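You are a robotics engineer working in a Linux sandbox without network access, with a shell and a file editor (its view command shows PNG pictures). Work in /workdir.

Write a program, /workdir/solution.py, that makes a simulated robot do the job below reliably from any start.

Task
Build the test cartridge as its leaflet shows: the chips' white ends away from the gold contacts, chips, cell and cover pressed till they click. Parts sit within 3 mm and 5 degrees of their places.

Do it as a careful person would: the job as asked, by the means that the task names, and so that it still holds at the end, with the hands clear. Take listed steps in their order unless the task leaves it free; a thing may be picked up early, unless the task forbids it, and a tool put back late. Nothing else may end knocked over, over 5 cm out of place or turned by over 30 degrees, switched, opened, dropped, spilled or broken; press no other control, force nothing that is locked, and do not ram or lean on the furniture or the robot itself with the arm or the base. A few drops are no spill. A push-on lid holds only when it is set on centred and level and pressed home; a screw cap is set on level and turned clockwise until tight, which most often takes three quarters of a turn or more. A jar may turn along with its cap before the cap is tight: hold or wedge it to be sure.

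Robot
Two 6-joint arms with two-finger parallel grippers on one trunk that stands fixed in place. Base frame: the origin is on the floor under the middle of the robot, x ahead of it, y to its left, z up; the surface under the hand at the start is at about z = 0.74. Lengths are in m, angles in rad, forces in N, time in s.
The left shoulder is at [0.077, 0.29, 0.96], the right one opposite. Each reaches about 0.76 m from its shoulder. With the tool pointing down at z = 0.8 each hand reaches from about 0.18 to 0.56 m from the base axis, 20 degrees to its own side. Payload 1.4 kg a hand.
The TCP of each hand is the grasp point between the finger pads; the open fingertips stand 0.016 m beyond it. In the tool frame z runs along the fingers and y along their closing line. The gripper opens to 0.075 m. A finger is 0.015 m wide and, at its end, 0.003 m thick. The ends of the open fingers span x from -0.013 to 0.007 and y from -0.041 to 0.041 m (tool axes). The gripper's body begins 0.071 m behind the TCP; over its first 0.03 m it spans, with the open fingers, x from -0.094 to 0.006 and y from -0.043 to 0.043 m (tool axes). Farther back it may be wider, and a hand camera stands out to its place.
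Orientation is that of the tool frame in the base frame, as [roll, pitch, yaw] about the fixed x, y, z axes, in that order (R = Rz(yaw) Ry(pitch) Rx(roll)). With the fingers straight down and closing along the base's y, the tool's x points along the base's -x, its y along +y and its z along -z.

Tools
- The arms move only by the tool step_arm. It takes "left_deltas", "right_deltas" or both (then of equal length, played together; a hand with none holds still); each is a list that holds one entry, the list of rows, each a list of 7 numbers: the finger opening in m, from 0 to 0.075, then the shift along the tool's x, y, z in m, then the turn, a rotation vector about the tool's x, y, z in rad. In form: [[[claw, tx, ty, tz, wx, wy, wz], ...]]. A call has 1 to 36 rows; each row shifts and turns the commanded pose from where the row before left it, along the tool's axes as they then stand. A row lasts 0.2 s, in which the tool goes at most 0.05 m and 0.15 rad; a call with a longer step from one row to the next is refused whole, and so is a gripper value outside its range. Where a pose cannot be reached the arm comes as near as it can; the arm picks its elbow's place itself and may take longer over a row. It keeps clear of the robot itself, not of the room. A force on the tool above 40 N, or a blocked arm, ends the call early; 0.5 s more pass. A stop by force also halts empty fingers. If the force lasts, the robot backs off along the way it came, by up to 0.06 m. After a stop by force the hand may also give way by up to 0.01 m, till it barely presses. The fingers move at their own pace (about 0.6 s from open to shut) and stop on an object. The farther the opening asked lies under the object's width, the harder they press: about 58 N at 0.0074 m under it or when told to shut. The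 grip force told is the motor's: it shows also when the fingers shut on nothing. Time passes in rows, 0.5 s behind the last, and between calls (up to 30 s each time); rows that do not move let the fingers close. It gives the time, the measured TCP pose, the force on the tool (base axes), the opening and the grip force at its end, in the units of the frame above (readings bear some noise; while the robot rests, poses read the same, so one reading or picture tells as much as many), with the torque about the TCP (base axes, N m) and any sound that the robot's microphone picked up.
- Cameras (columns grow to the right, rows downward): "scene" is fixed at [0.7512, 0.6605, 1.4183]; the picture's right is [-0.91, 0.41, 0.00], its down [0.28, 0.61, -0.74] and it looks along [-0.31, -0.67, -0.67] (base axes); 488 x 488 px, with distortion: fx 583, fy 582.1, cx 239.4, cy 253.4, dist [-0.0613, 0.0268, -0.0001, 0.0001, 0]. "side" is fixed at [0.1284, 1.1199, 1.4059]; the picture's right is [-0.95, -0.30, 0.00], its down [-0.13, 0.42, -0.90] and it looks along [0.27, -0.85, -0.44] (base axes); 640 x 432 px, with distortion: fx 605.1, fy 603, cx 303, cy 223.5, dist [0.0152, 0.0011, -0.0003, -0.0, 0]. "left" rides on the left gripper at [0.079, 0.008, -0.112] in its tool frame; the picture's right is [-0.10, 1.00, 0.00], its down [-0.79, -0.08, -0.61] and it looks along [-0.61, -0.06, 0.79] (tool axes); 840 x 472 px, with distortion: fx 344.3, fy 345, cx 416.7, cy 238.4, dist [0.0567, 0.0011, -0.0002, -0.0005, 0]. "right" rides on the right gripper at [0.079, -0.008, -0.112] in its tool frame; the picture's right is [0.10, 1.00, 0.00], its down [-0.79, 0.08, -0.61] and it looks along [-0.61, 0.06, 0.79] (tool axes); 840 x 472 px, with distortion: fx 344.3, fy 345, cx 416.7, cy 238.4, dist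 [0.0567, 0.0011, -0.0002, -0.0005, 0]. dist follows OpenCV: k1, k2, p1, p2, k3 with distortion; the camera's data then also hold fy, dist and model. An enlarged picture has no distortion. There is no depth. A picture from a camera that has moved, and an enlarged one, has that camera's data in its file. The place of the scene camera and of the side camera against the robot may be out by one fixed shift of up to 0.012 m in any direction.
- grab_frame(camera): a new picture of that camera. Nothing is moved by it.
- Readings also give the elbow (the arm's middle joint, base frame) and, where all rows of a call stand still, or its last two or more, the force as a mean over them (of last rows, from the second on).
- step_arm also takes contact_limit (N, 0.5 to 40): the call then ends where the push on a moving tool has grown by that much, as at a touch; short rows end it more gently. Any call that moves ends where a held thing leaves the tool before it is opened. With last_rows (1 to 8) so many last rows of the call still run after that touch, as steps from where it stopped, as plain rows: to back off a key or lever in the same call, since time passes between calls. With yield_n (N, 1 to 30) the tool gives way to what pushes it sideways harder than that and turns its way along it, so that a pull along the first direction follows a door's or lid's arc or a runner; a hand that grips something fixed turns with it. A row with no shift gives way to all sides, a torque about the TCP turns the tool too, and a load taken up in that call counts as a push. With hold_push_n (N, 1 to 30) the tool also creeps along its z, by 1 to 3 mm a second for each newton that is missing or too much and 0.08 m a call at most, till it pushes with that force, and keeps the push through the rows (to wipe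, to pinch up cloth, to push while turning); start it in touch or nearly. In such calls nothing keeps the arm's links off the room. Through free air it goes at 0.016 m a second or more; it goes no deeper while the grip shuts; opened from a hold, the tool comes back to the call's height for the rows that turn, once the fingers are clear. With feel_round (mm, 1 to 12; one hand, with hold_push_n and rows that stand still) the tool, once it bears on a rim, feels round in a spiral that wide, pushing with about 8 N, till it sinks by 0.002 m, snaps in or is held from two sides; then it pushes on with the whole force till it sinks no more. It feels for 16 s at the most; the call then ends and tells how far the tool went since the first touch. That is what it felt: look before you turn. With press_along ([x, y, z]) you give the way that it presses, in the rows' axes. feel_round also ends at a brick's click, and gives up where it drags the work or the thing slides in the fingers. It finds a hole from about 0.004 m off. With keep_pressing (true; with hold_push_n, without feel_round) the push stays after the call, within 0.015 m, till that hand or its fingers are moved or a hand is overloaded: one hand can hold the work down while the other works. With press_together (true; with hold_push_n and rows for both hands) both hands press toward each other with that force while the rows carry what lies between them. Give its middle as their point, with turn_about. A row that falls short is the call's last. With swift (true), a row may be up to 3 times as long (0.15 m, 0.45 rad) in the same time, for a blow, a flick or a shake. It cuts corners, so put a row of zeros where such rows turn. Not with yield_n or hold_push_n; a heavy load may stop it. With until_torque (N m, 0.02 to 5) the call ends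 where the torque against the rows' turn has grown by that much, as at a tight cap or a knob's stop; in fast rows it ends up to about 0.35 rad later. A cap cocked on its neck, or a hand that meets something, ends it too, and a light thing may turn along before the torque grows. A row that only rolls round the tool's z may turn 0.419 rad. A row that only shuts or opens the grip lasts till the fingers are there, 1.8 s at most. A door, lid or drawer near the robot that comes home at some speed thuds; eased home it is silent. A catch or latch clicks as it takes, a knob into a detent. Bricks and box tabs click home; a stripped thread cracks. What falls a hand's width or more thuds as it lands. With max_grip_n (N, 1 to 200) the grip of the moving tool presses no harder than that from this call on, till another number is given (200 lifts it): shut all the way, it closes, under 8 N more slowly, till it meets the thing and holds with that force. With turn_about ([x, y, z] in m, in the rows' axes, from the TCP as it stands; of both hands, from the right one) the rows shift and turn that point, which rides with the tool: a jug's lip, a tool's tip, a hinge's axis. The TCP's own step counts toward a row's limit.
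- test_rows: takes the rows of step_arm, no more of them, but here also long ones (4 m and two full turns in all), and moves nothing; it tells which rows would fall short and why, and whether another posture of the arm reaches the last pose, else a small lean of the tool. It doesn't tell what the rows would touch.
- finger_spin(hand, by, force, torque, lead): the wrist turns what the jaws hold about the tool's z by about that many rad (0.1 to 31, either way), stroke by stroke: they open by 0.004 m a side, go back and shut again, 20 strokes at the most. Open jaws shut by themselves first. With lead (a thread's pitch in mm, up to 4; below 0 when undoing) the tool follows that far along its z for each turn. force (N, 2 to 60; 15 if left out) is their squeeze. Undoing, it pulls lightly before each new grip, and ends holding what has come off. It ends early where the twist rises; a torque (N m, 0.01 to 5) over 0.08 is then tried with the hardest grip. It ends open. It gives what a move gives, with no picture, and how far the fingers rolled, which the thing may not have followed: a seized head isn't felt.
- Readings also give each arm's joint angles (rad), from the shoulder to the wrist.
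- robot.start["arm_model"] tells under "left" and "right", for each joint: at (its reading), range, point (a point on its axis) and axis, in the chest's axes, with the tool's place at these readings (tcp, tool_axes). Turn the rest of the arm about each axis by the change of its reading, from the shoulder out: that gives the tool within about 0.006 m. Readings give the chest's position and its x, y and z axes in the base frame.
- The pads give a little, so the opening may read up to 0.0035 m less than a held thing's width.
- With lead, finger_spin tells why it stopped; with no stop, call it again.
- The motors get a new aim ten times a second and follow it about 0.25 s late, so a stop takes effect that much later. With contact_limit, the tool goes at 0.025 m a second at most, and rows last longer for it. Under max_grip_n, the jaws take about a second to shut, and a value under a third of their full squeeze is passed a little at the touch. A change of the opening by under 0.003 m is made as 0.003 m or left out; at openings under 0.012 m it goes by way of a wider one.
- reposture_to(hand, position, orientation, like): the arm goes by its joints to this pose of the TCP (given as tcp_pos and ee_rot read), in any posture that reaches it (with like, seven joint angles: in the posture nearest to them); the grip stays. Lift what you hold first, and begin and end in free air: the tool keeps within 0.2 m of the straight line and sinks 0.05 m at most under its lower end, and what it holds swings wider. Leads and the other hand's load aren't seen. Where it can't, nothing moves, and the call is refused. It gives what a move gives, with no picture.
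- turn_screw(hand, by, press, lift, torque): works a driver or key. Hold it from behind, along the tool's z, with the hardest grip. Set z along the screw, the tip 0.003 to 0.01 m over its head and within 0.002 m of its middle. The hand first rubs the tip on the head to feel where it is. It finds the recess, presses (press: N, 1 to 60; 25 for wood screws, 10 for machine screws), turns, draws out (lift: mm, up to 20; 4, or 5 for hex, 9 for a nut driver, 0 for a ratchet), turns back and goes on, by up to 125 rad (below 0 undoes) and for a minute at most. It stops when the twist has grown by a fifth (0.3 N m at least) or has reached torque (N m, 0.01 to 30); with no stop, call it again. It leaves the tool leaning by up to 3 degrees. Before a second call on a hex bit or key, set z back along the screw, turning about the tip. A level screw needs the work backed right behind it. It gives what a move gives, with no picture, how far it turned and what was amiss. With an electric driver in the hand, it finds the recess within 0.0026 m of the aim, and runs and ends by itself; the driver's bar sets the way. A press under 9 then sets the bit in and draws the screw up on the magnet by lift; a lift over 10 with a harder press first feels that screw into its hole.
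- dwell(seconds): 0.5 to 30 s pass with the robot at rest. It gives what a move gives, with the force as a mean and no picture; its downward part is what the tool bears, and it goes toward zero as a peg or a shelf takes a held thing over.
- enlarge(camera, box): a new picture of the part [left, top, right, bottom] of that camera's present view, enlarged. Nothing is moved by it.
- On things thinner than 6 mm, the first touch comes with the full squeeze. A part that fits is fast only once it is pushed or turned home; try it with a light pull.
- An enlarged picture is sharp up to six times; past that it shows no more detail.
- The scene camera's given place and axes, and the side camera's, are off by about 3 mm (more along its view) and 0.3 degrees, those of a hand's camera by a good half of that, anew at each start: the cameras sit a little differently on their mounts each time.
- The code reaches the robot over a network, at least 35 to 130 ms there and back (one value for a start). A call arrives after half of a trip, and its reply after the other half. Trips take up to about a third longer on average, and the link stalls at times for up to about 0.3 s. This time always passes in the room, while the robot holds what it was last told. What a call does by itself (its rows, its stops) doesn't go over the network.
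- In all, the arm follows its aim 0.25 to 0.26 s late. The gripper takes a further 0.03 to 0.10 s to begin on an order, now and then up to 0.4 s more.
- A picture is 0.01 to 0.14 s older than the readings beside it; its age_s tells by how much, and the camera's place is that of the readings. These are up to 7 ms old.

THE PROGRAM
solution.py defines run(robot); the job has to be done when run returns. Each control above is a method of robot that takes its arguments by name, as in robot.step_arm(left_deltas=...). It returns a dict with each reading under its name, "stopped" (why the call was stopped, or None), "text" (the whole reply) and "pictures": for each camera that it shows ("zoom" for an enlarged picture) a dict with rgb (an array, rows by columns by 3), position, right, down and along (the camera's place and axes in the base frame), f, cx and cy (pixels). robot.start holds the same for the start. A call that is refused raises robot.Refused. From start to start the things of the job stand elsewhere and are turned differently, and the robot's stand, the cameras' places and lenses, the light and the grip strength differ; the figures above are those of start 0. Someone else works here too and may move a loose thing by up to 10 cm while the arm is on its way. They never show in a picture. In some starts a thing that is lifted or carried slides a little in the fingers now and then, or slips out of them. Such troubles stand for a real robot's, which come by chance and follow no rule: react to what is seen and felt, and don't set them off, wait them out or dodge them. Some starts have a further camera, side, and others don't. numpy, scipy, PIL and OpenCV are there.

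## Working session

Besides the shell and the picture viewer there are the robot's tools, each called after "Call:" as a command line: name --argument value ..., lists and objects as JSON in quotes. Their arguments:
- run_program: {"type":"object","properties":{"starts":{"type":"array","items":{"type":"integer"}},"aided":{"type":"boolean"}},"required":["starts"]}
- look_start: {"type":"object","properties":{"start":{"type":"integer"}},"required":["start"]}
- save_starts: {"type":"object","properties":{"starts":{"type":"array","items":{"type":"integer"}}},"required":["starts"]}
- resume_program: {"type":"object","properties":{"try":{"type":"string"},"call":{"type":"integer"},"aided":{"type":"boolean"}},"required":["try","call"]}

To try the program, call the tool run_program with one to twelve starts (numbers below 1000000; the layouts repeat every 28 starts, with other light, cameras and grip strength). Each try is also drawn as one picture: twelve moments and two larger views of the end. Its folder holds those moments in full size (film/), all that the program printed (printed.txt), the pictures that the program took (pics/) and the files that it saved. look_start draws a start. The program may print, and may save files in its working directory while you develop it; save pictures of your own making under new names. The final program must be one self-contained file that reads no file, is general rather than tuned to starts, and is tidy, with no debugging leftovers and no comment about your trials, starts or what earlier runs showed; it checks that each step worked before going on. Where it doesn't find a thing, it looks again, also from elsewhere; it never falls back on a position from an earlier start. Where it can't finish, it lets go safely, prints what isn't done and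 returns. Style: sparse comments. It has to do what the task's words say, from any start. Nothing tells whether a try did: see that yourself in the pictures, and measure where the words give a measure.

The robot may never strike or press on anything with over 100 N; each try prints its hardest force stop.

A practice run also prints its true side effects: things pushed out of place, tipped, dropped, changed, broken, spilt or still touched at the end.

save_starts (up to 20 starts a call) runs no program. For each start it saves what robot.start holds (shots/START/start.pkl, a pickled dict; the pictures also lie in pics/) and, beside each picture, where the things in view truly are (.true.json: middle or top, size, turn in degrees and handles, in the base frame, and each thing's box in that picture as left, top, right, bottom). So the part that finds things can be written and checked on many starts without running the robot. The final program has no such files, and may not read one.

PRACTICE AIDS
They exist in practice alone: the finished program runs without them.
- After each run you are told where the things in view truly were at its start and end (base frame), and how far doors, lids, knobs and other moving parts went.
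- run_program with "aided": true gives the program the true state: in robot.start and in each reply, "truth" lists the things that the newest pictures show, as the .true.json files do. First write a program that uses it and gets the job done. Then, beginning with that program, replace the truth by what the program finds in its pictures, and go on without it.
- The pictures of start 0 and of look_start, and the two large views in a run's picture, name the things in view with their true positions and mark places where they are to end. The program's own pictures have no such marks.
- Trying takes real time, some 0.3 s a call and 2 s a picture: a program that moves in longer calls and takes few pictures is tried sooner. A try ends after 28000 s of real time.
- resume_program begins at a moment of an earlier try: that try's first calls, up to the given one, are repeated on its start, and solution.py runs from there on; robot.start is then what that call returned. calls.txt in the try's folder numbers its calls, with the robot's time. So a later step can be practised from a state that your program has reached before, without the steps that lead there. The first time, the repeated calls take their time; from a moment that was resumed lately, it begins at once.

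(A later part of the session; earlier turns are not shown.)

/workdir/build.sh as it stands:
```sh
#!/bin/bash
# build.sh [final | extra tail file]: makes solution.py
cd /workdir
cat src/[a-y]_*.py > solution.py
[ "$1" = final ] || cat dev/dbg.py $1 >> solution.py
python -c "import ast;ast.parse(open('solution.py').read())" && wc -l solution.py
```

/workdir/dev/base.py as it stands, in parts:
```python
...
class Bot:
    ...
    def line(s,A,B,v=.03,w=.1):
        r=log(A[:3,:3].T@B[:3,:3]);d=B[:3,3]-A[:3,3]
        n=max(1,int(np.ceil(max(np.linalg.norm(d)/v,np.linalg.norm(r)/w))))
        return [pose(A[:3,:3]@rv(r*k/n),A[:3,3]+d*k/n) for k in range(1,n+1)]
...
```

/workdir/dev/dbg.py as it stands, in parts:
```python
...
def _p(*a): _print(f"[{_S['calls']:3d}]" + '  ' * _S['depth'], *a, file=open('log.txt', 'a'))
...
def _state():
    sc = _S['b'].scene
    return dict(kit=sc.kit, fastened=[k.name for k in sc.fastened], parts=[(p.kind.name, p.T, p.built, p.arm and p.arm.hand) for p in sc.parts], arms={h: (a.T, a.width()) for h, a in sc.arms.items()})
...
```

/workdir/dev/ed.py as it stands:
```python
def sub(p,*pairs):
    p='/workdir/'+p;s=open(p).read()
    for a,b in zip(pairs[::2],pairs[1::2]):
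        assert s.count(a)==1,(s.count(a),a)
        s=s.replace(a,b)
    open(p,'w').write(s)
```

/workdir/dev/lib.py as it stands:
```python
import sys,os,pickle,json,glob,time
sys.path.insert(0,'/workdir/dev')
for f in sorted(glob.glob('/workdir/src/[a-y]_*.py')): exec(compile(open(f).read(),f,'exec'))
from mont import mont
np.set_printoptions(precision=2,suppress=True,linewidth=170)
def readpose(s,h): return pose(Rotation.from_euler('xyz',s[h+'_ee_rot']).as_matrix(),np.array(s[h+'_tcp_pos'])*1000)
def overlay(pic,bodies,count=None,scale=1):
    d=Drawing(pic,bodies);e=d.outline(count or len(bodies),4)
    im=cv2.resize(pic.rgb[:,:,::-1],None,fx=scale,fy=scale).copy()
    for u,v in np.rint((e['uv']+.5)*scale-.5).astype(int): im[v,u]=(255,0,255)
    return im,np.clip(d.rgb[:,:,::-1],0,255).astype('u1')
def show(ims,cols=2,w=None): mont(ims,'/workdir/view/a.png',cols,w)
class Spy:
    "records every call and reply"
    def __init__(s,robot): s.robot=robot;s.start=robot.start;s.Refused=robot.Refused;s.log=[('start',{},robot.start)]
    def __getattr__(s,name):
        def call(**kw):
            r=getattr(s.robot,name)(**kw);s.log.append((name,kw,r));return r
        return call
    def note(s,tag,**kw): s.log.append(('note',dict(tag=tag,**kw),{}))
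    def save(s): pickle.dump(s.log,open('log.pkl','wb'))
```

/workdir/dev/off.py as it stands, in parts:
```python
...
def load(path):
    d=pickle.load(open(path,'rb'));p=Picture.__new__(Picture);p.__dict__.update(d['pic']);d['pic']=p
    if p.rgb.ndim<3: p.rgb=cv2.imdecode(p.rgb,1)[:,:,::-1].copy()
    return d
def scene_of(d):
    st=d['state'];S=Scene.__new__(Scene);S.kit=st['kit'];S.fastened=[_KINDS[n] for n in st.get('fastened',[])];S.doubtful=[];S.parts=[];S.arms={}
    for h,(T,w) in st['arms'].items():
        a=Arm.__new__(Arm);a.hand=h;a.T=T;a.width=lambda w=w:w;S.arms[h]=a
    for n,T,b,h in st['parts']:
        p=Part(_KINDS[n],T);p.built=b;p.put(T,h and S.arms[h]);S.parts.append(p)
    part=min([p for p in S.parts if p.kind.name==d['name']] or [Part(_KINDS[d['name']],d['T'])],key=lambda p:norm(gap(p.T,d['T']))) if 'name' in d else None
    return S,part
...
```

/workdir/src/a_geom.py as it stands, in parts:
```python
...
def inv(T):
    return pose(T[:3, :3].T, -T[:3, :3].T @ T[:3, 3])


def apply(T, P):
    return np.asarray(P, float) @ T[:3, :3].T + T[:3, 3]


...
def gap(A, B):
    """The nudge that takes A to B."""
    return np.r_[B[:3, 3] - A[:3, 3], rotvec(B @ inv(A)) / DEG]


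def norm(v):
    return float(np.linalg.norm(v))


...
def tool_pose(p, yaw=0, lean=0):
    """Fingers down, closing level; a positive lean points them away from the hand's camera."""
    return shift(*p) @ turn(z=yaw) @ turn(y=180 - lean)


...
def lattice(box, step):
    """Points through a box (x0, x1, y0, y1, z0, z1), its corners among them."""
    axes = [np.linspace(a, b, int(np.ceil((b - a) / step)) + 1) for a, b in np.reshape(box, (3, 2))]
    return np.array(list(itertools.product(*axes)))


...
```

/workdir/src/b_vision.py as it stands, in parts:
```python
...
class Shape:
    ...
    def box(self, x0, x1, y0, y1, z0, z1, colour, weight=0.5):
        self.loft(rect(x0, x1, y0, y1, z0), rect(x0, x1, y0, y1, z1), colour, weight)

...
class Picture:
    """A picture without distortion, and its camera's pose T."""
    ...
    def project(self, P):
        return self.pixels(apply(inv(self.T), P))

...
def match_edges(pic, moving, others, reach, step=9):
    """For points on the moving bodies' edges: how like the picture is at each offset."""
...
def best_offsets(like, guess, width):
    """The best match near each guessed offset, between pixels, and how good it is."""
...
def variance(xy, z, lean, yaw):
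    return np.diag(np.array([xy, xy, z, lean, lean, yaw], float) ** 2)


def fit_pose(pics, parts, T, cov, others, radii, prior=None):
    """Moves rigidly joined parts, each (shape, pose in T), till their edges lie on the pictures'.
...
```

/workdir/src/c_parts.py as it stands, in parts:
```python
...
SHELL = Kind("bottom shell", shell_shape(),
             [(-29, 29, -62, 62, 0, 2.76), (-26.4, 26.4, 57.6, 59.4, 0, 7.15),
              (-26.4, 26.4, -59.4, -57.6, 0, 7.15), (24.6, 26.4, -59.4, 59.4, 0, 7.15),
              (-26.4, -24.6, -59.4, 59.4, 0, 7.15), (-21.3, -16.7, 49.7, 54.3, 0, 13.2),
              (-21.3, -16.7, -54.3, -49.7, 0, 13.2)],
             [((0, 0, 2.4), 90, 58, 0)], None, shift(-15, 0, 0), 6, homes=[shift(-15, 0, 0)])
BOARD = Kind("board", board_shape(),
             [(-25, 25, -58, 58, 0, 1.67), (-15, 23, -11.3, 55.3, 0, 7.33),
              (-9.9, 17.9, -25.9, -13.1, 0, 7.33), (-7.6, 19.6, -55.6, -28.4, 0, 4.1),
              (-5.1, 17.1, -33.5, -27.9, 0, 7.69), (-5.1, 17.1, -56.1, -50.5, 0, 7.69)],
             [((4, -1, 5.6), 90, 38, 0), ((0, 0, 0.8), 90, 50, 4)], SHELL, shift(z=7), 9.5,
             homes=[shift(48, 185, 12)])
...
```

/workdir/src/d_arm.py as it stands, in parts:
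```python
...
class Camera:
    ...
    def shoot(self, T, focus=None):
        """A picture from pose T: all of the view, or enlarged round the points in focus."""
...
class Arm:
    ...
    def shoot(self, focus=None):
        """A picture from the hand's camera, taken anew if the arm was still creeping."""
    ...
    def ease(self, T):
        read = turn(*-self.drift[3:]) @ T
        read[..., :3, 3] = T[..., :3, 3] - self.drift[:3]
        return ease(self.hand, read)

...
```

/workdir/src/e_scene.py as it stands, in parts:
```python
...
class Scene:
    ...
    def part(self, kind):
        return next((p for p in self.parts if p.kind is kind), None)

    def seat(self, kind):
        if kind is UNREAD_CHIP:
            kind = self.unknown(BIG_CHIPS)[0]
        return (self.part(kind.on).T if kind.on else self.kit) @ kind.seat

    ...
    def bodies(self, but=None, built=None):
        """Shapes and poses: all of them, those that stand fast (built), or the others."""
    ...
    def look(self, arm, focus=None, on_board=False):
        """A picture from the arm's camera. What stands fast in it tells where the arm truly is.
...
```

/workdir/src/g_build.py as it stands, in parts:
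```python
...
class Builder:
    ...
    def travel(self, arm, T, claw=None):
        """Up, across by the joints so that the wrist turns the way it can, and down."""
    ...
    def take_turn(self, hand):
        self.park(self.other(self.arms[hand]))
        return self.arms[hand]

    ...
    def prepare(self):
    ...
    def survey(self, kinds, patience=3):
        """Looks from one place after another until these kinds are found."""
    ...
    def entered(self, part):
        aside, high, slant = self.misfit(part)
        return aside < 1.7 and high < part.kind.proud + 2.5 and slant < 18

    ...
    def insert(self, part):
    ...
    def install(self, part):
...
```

View /workdir/view/a.png

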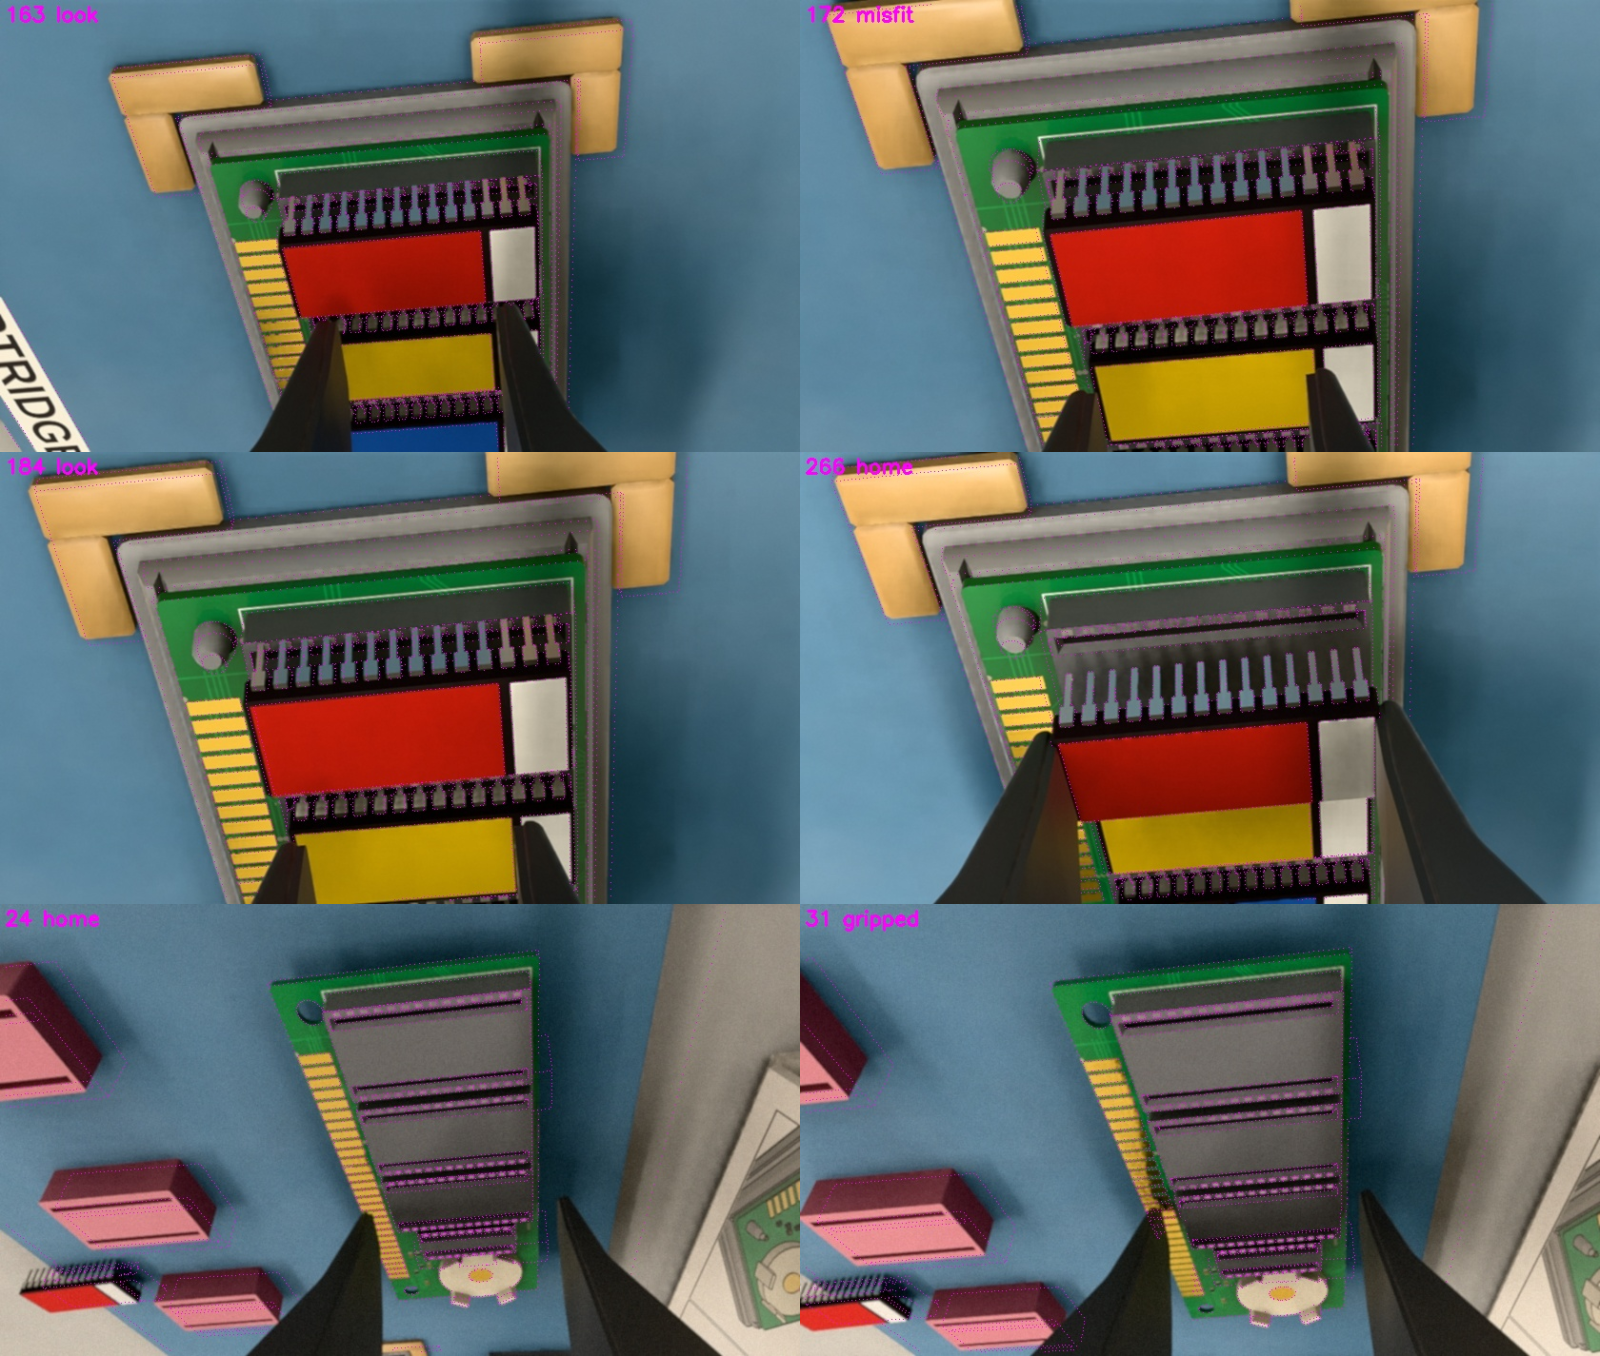

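```bash
cd /tmp; cat > /tmp/c5.py <<'E'
import sys; sys.path.insert(0,'/workdir/dev')
from off import *
out=sys.stdout.write
def resid(pic,moving,others,scale=2):
    e=match_edges(pic,moving,others,6,6); off,good=best_offsets(e['like'],np.zeros(len(e['uv'])),4)
    im=cv2.resize(pic.rgb[:,:,::-1],None,fx=scale,fy=scale,interpolation=cv2.INTER_CUBIC).copy()
    for uv,n,o,g,w in zip(e['uv'],e['normal'],off,good,e['weight']):
        a=tuple(np.rint((uv+.5)*scale-.5).astype(int)); b=tuple(np.rint((uv+n*o+.5)*scale-.5).astype(int))
        if g>.55: cv2.line(im,a,b,(0,255,0) if abs(o)<1 else (0,255,255),1); cv2.circle(im,a,1,(0,255,0) if abs(o)<1 else (0,255,255),-1)
        else: cv2.circle(im,a,1 if w<.2 else 2,(255,0,255),-1)
    return im
if __name__=='__main__':
  for c in range(244,267,2):
    d=load(f'/workdir/runs/023_start4/d{c}_find.pkl'); S,part=scene_of(d); pic=d['pic']; A=S.arms['left'].T
    fast,rest=S.bodies(built=True),S.bodies(built=False)
    held=inv(A)@d['result'][0]
    s=f"{c} held {held[:3,3]} {d['result'][1]:.2f}"
    for name,mv,ot in (('board',fast[1:],rest+fast[:1]),('all',fast,rest)):
        B=S.part(BOARD).T; seat=S.seat(part.kind)
        f=fit_pose([pic],[(sh,inv(seat)@at) for sh,at in mv],seat,variance(3,3,2,2),ot,(4,2,1,.5,.5))
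        s+=f" | {name} {gap(seat,f.T)} {f.score:.2f}"
    out(s+'\n')
  show([resid(pic,fast,rest)],1,1680)
E
rm -f /workdir/view/a.png; python /tmp/c5.py
```

```text
244 held [ 2.6  -0.04 21.64] 0.89 | board [-0.24  1.81  1.77  0.79 -0.31  0.34] 0.48 | all [ 0.2   2.31  2.28  1.06  0.09 -0.37] 0.46
246 held [ 2.71 -0.06 21.78] 0.90 | board [ 0.16 -1.9  -1.98 -0.8   0.01 -0.15] 0.51 | all [ 0.39  0.65  0.69  0.25  0.3  -0.74] 0.47
248 held [ 2.88 -0.02 21.94] 0.94 | board [ 0.01 -0.01  0.01  0.01 -0.09  0.02] 0.53 | all [ 0.35  1.06  1.12  0.41  0.03 -0.6 ] 0.47
250 held [ 2.77 -0.04 21.91] 0.93 | board [-0.02  0.6   0.59  0.24 -0.14  0.13] 0.49 | all [ 0.27  0.54  0.52  0.18  0.12 -0.47] 0.47
252 held [ 2.79 -0.04 21.88] 0.92 | board [ 0.12  0.2   0.18  0.08  0.14 -0.12] 0.49 | all [ 0.31  1.05  1.02  0.41  0.08 -0.35] 0.45
254 held [ 2.83 -0.02 21.86] 0.91 | board [ 0.11 -0.33 -0.31 -0.11  0.26 -0.28] 0.52 | all [ 0.24  0.6   0.59  0.21  0.19 -0.52] 0.48
256 held [ 2.82 -0.04 21.91] 0.87 | board [ 0.44 -0.78 -0.72 -0.24  0.67 -0.87] 0.46 | all [ 0.32  0.91  0.84  0.36  0.22 -0.62] 0.42
258 held [ 2.87 -0.04 21.96] 0.92 | board [-0.14  0.89  0.91  0.36 -0.32  0.39] 0.50 | all [ 0.25  0.98  0.98  0.38  0.08 -0.48] 0.47
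260 held [ 2.77 -0.02 21.84] 0.94 | board [-0.18  1.84  1.85  0.77 -0.16  0.21] 0.51 | all [-0.01  1.87  1.87  0.76 -0.04 -0.09] 0.46
262 held [ 2.84 -0.01 22.01] 0.90 | board [ 0.05 -2.01 -2.07 -0.84 -0.24 -0.02] 0.49 | all [-0.08 -0.21 -0.23 -0.07 -0.17  0.1 ] 0.44
264 held [ 2.86 -0.02 21.91] 0.91 | board [-0.02  0.14  0.13  0.09 -0.2   0.17] 0.50 | all [ 0.11 -0.09 -0.09 -0.15 -0.29 -0.05] 0.46
266 held [ 2.85 -0.01 21.99] 0.93 | board [ 0.12 -2.05 -2.14 -0.92 -0.13 -0.13] 0.51 | all [ 0.4   0.69  0.68  0.23  0.3  -0.82] 0.45
```

View /workdir/view/a.png

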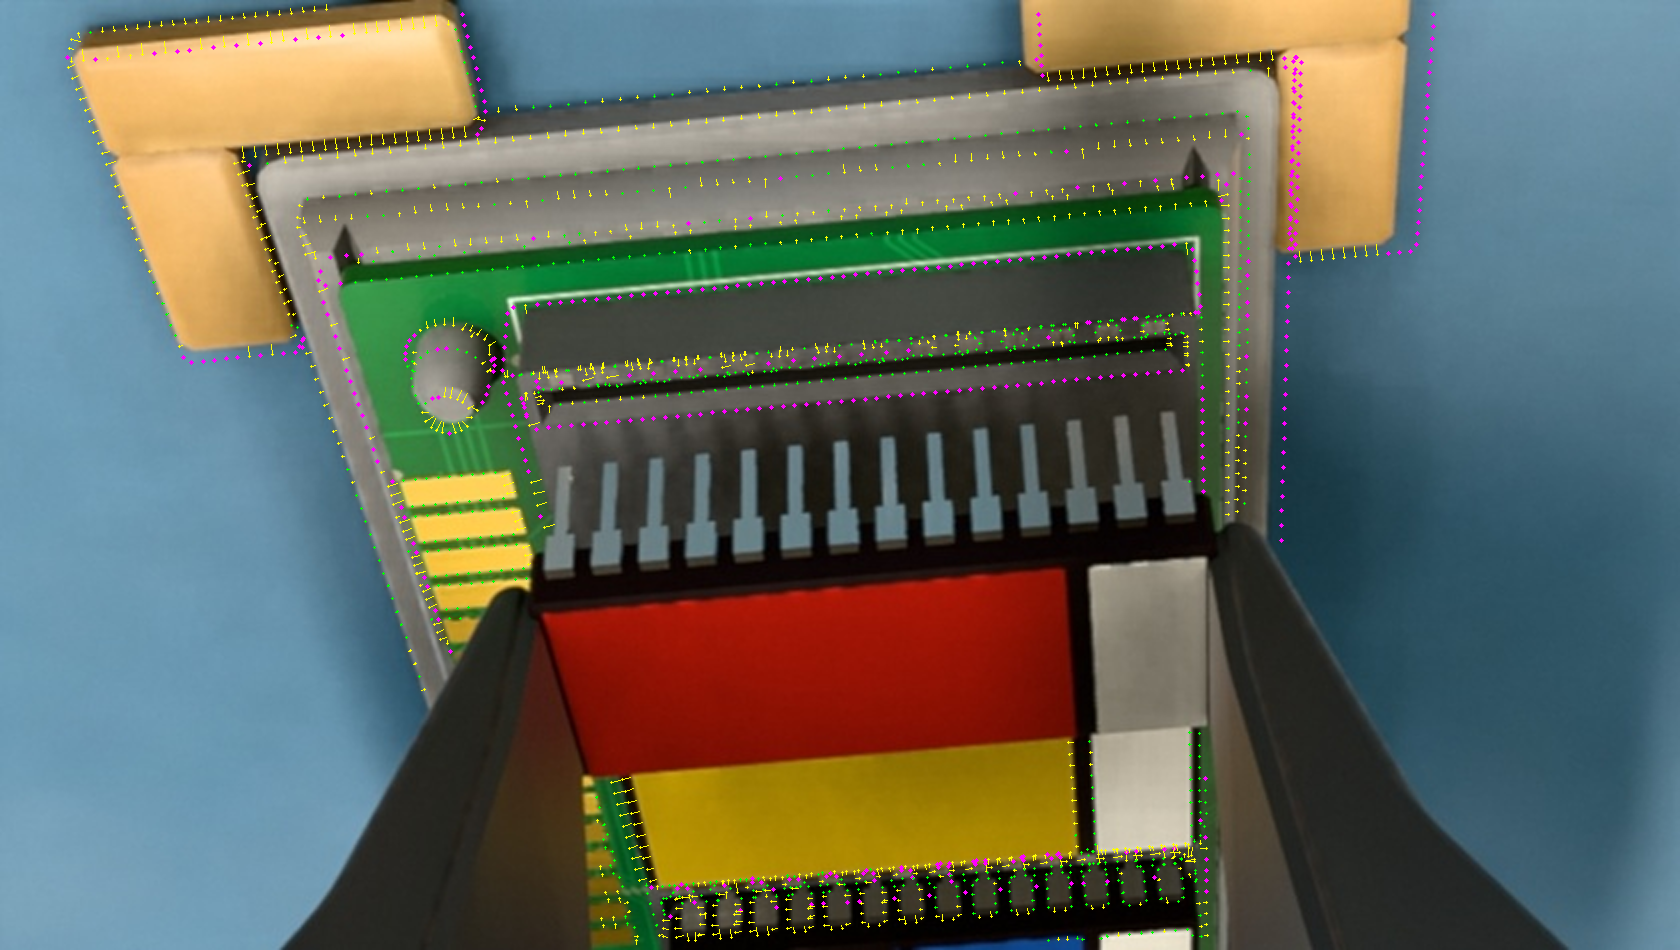

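```bash
cd /tmp; cat > /tmp/c6.py <<'E'
import sys; sys.path.insert(0,'/workdir/dev')
from off import *
out=sys.stdout.write
L=[]
for f in sorted(glob.glob('/workdir/runs/023_*/d0[1-4]*_find.pkl')):
    d=pickle.load(open(f,'rb'))
    if d['name']=='board' and d['result'][1]>.6:
        T=d['result'][0]; e=apply(inv(T),d['pic']['T'][:3,3])
        L.append(f); out(f"{f[14:]} {d['result'][1]:.2f} {d['result'][2]} eye {e.round()} px/mm {d['pic']['fx']/norm(e):.1f}\n")
E
python /tmp/c6.py | awk 'NR%2==1' | head -50
```

```text
023_start0/d019_find.pkl 0.94 1509 eye [ 14. 121. 116.] px/mm 2.9
023_start0/d023_find.pkl 0.84 1845 eye [ 12. 121.  92.] px/mm 4.4
023_start0/d028_find.pkl 0.86 1659 eye [ 11. 121.  88.] px/mm 4.1
023_start0/d033_find.pkl 0.81 1326 eye [ 11. 121.  88.] px/mm 3.5
023_start0/d037_find.pkl 0.82 1358 eye [ 11. 121.  88.] px/mm 3.6
023_start0/d041_find.pkl 0.85 1419 eye [ 11. 121.  87.] px/mm 3.7
023_start1/d019_find.pkl 0.84 1357 eye [  1. -16. 191.] px/mm 2.9
023_start1/d023_find.pkl 0.82 1489 eye [ -6. -22. 163.] px/mm 3.3
023_start1/d028_find.pkl 0.80 1308 eye [ -7. -22. 154.] px/mm 3.2
023_start1/d033_find.pkl 0.84 1383 eye [ -7. -22. 154.] px/mm 3.2
023_start1/d037_find.pkl 0.84 1324 eye [ -8. -20. 157.] px/mm 3.0
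023_start3/d020_find.pkl 0.83 1394 eye [ 15. 104. 129.] px/mm 2.8
023_start3/d024_find.pkl 0.79 1640 eye [ 15. 113. 104.] px/mm 3.8
023_start3/d028_find.pkl 0.79 1731 eye [ 14. 112.  97.] px/mm 4.2
023_start3/d038_find.pkl 0.85 1823 eye [ 14. 112. 107.] px/mm 3.8
023_start3/d042_find.pkl 0.82 1834 eye [ 13. 113. 100.] px/mm 4.2
023_start3/d047_find.pkl 0.85 1689 eye [ 13. 112.  98.] px/mm 3.9
023_start4/d027_find.pkl 0.89 1888 eye [ 13. 122.  99.] px/mm 4.0
023_start4/d032_find.pkl 0.87 1705 eye [ 13. 122.  89.] px/mm 4.2
023_start4/d037_find.pkl 0.82 1320 eye [ 13. 122.  89.] px/mm 3.5
023_start4/d042_find.pkl 0.88 1593 eye [ 13. 121.  98.] px/mm 3.6
023_start5/d021_find.pkl 0.87 1789 eye [ 11.  99. 125.] px/mm 3.5
023_start5/d025_find.pkl 0.83 1775 eye [ 11.  97. 116.] px/mm 3.9
023_start5/d031_find.pkl 0.83 1461 eye [ 11.  97. 115.] px/mm 3.2
023_start5/d035_find.pkl 0.86 1522 eye [ 11.  97. 115.] px/mm 3.4
023_start7/d018_find.pkl 0.88 1562 eye [  4. 115. 128.] px/mm 3.0
023_start7/d022_find.pkl 0.87 1827 eye [  8. 115. 107.] px/mm 3.9
023_start7/d026_find.pkl 0.83 1836 eye [  8. 115.  97.] px/mm 4.2
023_start7/d032_find.pkl 0.78 1310 eye [  7. 114.  93.] px/mm 3.3
023_start7/d036_find.pkl 0.78 1476 eye [  7. 114.  93.] px/mm 3.6
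023_start7/d041_find.pkl 0.78 1452 eye [  7. 114.  93.] px/mm 3.6
023_start7/d046_find.pkl 0.78 1466 eye [  7. 114.  93.] px/mm 3.6
```

```bash
cd /workdir && python - <<'E'
import sys; sys.path.insert(0,'dev')
from ed import sub
sub('src/g_build.py',"high < part.kind.proud + 2.5 and slant < 18","high < max(4.2, part.kind.proud + 2.5) and slant < 18")
E
cat > dev/tail_cal.py <<'E'

def run(robot):
    b = Builder(robot); b.prepare(); b.survey([SHELL, BOARD]); sc = b.scene
    b.install(sc.part(BOARD)); B = sc.part(BOARD).T; views = []
    for hand, yaw, lean, dx, dy in (('left', -90, 10, 0, 20), ('left', -90, -15, 0, -10), ('left', -45, 20, 0, 0), ('left', 0, 25, -10, 0), ('left', 0, 5, -10, 0), ('right', 0, 30, 0, 0), ('right', 45, 20, 0, 0), ('right', 90, 10, 0, -20), ('right', 90, 30, 0, 0), ('left', -90, 30, 0, 0)):
        T = tool_pose(B[:3, 3] + [dx, dy, 45], yaw, lean); arm = b.take_turn(hand)
        e = arm.ease(T); _p(hand, yaw, lean, e)
        if e < 0.03: continue
        b.travel(arm, T, 75); sc.look(arm); pics = []
        for x in (-18, 18):
            for y in (-54, -18, 18, 54):
                pic = arm.shoot(apply(B, lattice((x - 19, x + 19, y - 19, y + 19, -5, 5), 100))); pics.append(dict(pic.__dict__))
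        views.append(dict(pics=pics, state=_state()))
    _pickle.dump(views, open('views.pkl', 'wb'))
E
./build.sh dev/tail_cal.py
```

```text
2054 solution.py
```

Call:
run_program --starts '[0,6]'

```text
start 0: the program ran to its end; ended at 93 s after 114 calls; force stops 0; side effects: none; picture: runs/024_start0/film.png
truly, at the start (base frame, m): cartridge board middle [0.573, 0.205, 0.767], turned -90.0 degrees; program chip middle [0.508, 0.334, 0.745], turned 136.0 degrees; picture chip middle [0.398, -0.062, 0.745], turned -159.0 degrees; memory chip middle [0.401, 0.173, 0.745], turned 10.0 degrees; logic chip middle [0.48, -0.105, 0.763], turned -90.0 degrees; coin cell middle [0.48, -0.175, 0.763], turned -90.0 degrees; cartridge cover middle [0.591, -0.155, 0.761], turned -45.0 degrees; cartridge bottom shell middle [0.51, 0.02, 0.757], turned -90.0 degrees; cartridge kit board middle [0.525, 0.02, 0.751], turned -90.0 degrees
truly, at the end (base frame, m): cartridge board middle [0.511, 0.02, 0.762], turned -90.0 degrees; program chip middle [0.508, 0.334, 0.745], turned 136.0 degrees; picture chip middle [0.398, -0.062, 0.745], turned -159.0 degrees; memory chip middle [0.401, 0.173, 0.745], turned 10.0 degrees; logic chip middle [0.48, -0.105, 0.763], turned -90.0 degrees; coin cell middle [0.48, -0.175, 0.763], turned -90.0 degrees; cartridge cover middle [0.559, -0.171, 0.761], turned -48.0 degrees; cartridge bottom shell middle [0.51, 0.02, 0.757], turned -90.0 degrees; cartridge kit board middle [0.525, 0.02, 0.751], turned -90.0 degrees; cartridge leaflet middle [0.767, 0.081, 0.873], turned -89.0 degrees

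start 6: the program ran to its end; ended at 89 s after 118 calls; force stops 0; side effects: none; picture: runs/024_start6/film.png
truly, at the start (base frame, m): cartridge board middle [0.573, 0.205, 0.767], turned -90.0 degrees; program chip middle [0.503, 0.313, 0.745], turned -101.0 degrees; picture chip middle [0.407, -0.121, 0.745], turned -19.0 degrees; memory chip middle [0.437, 0.088, 0.756], turned -33.0 degrees; logic chip middle [0.48, -0.105, 0.763], turned -90.0 degrees; coin cell middle [0.48, -0.175, 0.763], turned -90.0 degrees; cartridge cover middle [0.579, -0.192, 0.761], turned -134.0 degrees; cartridge bottom shell middle [0.51, 0.02, 0.757], turned -90.0 degrees; cartridge kit board middle [0.525, 0.02, 0.751], turned -90.0 degrees
truly, at the end (base frame, m): cartridge board middle [0.51, 0.02, 0.762], turned -90.0 degrees; program chip middle [0.503, 0.313, 0.745], turned -101.0 degrees; picture chip middle [0.407, -0.121, 0.745], turned -19.0 degrees; memory chip middle [0.437, 0.088, 0.756], turned -33.0 degrees; logic chip middle [0.48, -0.105, 0.763], turned -90.0 degrees; coin cell middle [0.48, -0.175, 0.763], turned -90.0 degrees; cartridge cover middle [0.579, -0.192, 0.761], turned -134.0 degrees; cartridge bottom shell middle [0.51, 0.02, 0.757], turned -90.0 degrees; cartridge kit board middle [0.525, 0.02, 0.751], turned -90.0 degrees; cartridge leaflet middle [0.766, 0.108, 0.873], turned -95.0 degrees
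```

```bash
cd /tmp; cat > /workdir/dev/cal_lib.py <<'E'
from off import *
out=sys.stdout.write
def views(folder):
    V=pickle.load(open(f'/workdir/runs/{folder}/views.pkl','rb'))
    for v in V:
        P=[]
        for d in v['pics']:
            p=Picture.__new__(Picture); p.__dict__.update(d); P.append(p)
        v['pics']=P; v['S'],_=scene_of(v)
    return V
def ortho(pics,T,z,box,res):
    x,y=np.meshgrid(np.arange(box[0],box[1],1/res),np.arange(box[3],box[2],-1/res))
    P=apply(T,np.stack([x,y,0*x+z],-1)); im=np.zeros(x.shape+(3,),'u1'); best=np.full(x.shape,-1e9)
    for p in pics:
        uv=p.project(P).astype('f4'); m=np.minimum(np.minimum(uv[...,0],p.w-uv[...,0]),np.minimum(uv[...,1],p.h-uv[...,1]))
        r=cv2.remap(p.rgb,uv[...,0],uv[...,1],cv2.INTER_CUBIC); k=(m>best)&(m>0); im[k]=r[k]; best=np.maximum(best,m)
    im=im[:,:,::-1].copy()
    for a in range(int(np.ceil(box[0]/5))*5,int(box[1])+1,5):
        u=int(round((a-box[0])*res)); cv2.line(im,(u,0),(u,8),(255,0,255)); cv2.putText(im,str(a),(u-8,22),0,.4,(255,0,255))
    for a in range(int(np.ceil(box[2]/5))*5,int(box[3])+1,5):
        v=int(round((box[3]-a)*res)); cv2.line(im,(0,v),(8,v),(255,0,255)); cv2.putText(im,str(a),(10,v+4),0,.4,(255,0,255))
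    return im
__all__=[k for k in list(globals()) if not k.startswith('__')]
E
cat > c7.py <<'E'
import sys; sys.path.insert(0,'/workdir/dev')
from cal_lib import *
V=views('024_start0')+views('024_start6')
for v in V:
    S=v['S']; b=S.part(BOARD)
    f=fit_pose(v['pics'],[(BOARD.shape,np.eye(4))],b.T,variance(3,3,2,2),S.bodies(b),(3,1.5,.8,.5,.5)); v['B']=f.T
    out(f"{gap(b.T,f.T)} {f.score:.2f} eye {apply(inv(f.T),v['pics'][0].T[:3,3]).round()}\n")
pickle.dump([v['B'] for v in V],open('/tmp/B.pkl','wb'))
show([ortho(V[k]['pics'],V[k]['B'],1.67,(-32,32,-65,65),9) for k in (0,3,5)],3,576)
E
rm -f /workdir/view/a.png; python c7.py
```

```text
[ 0.21 -0.24 -0.02 -0.03 -0.07  0.05] 0.88 eye [  7. 118. 140.]
[ 0.38 -0.04  0.04 -0.07 -0.14  0.13] 0.87 eye [-74.  85. 122.]
[ 0.52  0.13  0.03  0.01 -0.04  0.02] 0.88 eye [-128.    8.  112.]
[ 0.25  0.18  0.15  0.04 -0.13  0.05] 0.88 eye [-112.  -13.  100.]
[ 0.2   0.3  -0.02  0.11 -0.23 -0.02] 0.88 eye [-71. -85. 124.]
[-0.15  0.09  0.07  0.1  -0.1   0.06] 0.90 eye [  12. -123.  103.]
[ 0.13 -0.22  0.04 -0.11 -0.13  0.11] 0.90 eye [  5. 124. 105.]
[ 0.18 -0.27  0.03 -0.02  0.09  0.06] 0.88 eye [  8. 118. 143.]
[-0.68  0.51 -1.75  0.04  0.07  0.1 ] 0.87 eye [-75.  86. 125.]
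[ 0.45  0.13  0.03 -0.01 -0.03  0.05] 0.88 eye [-130.    9.  114.]
[ 0.29  0.16  0.09 -0.02 -0.02  0.06] 0.89 eye [-121.  -14.  104.]
[ 0.06  0.19  0.07  0.03 -0.02  0.04] 0.88 eye [-76. -86. 125.]
[-1.04 -0.42 -1.   -0.03  0.21  0.1 ] 0.82 eye [   9. -125.  102.]
[ 0.06 -0.14 -0.   -0.06  0.02  0.11] 0.90 eye [  6. 124. 106.]
```

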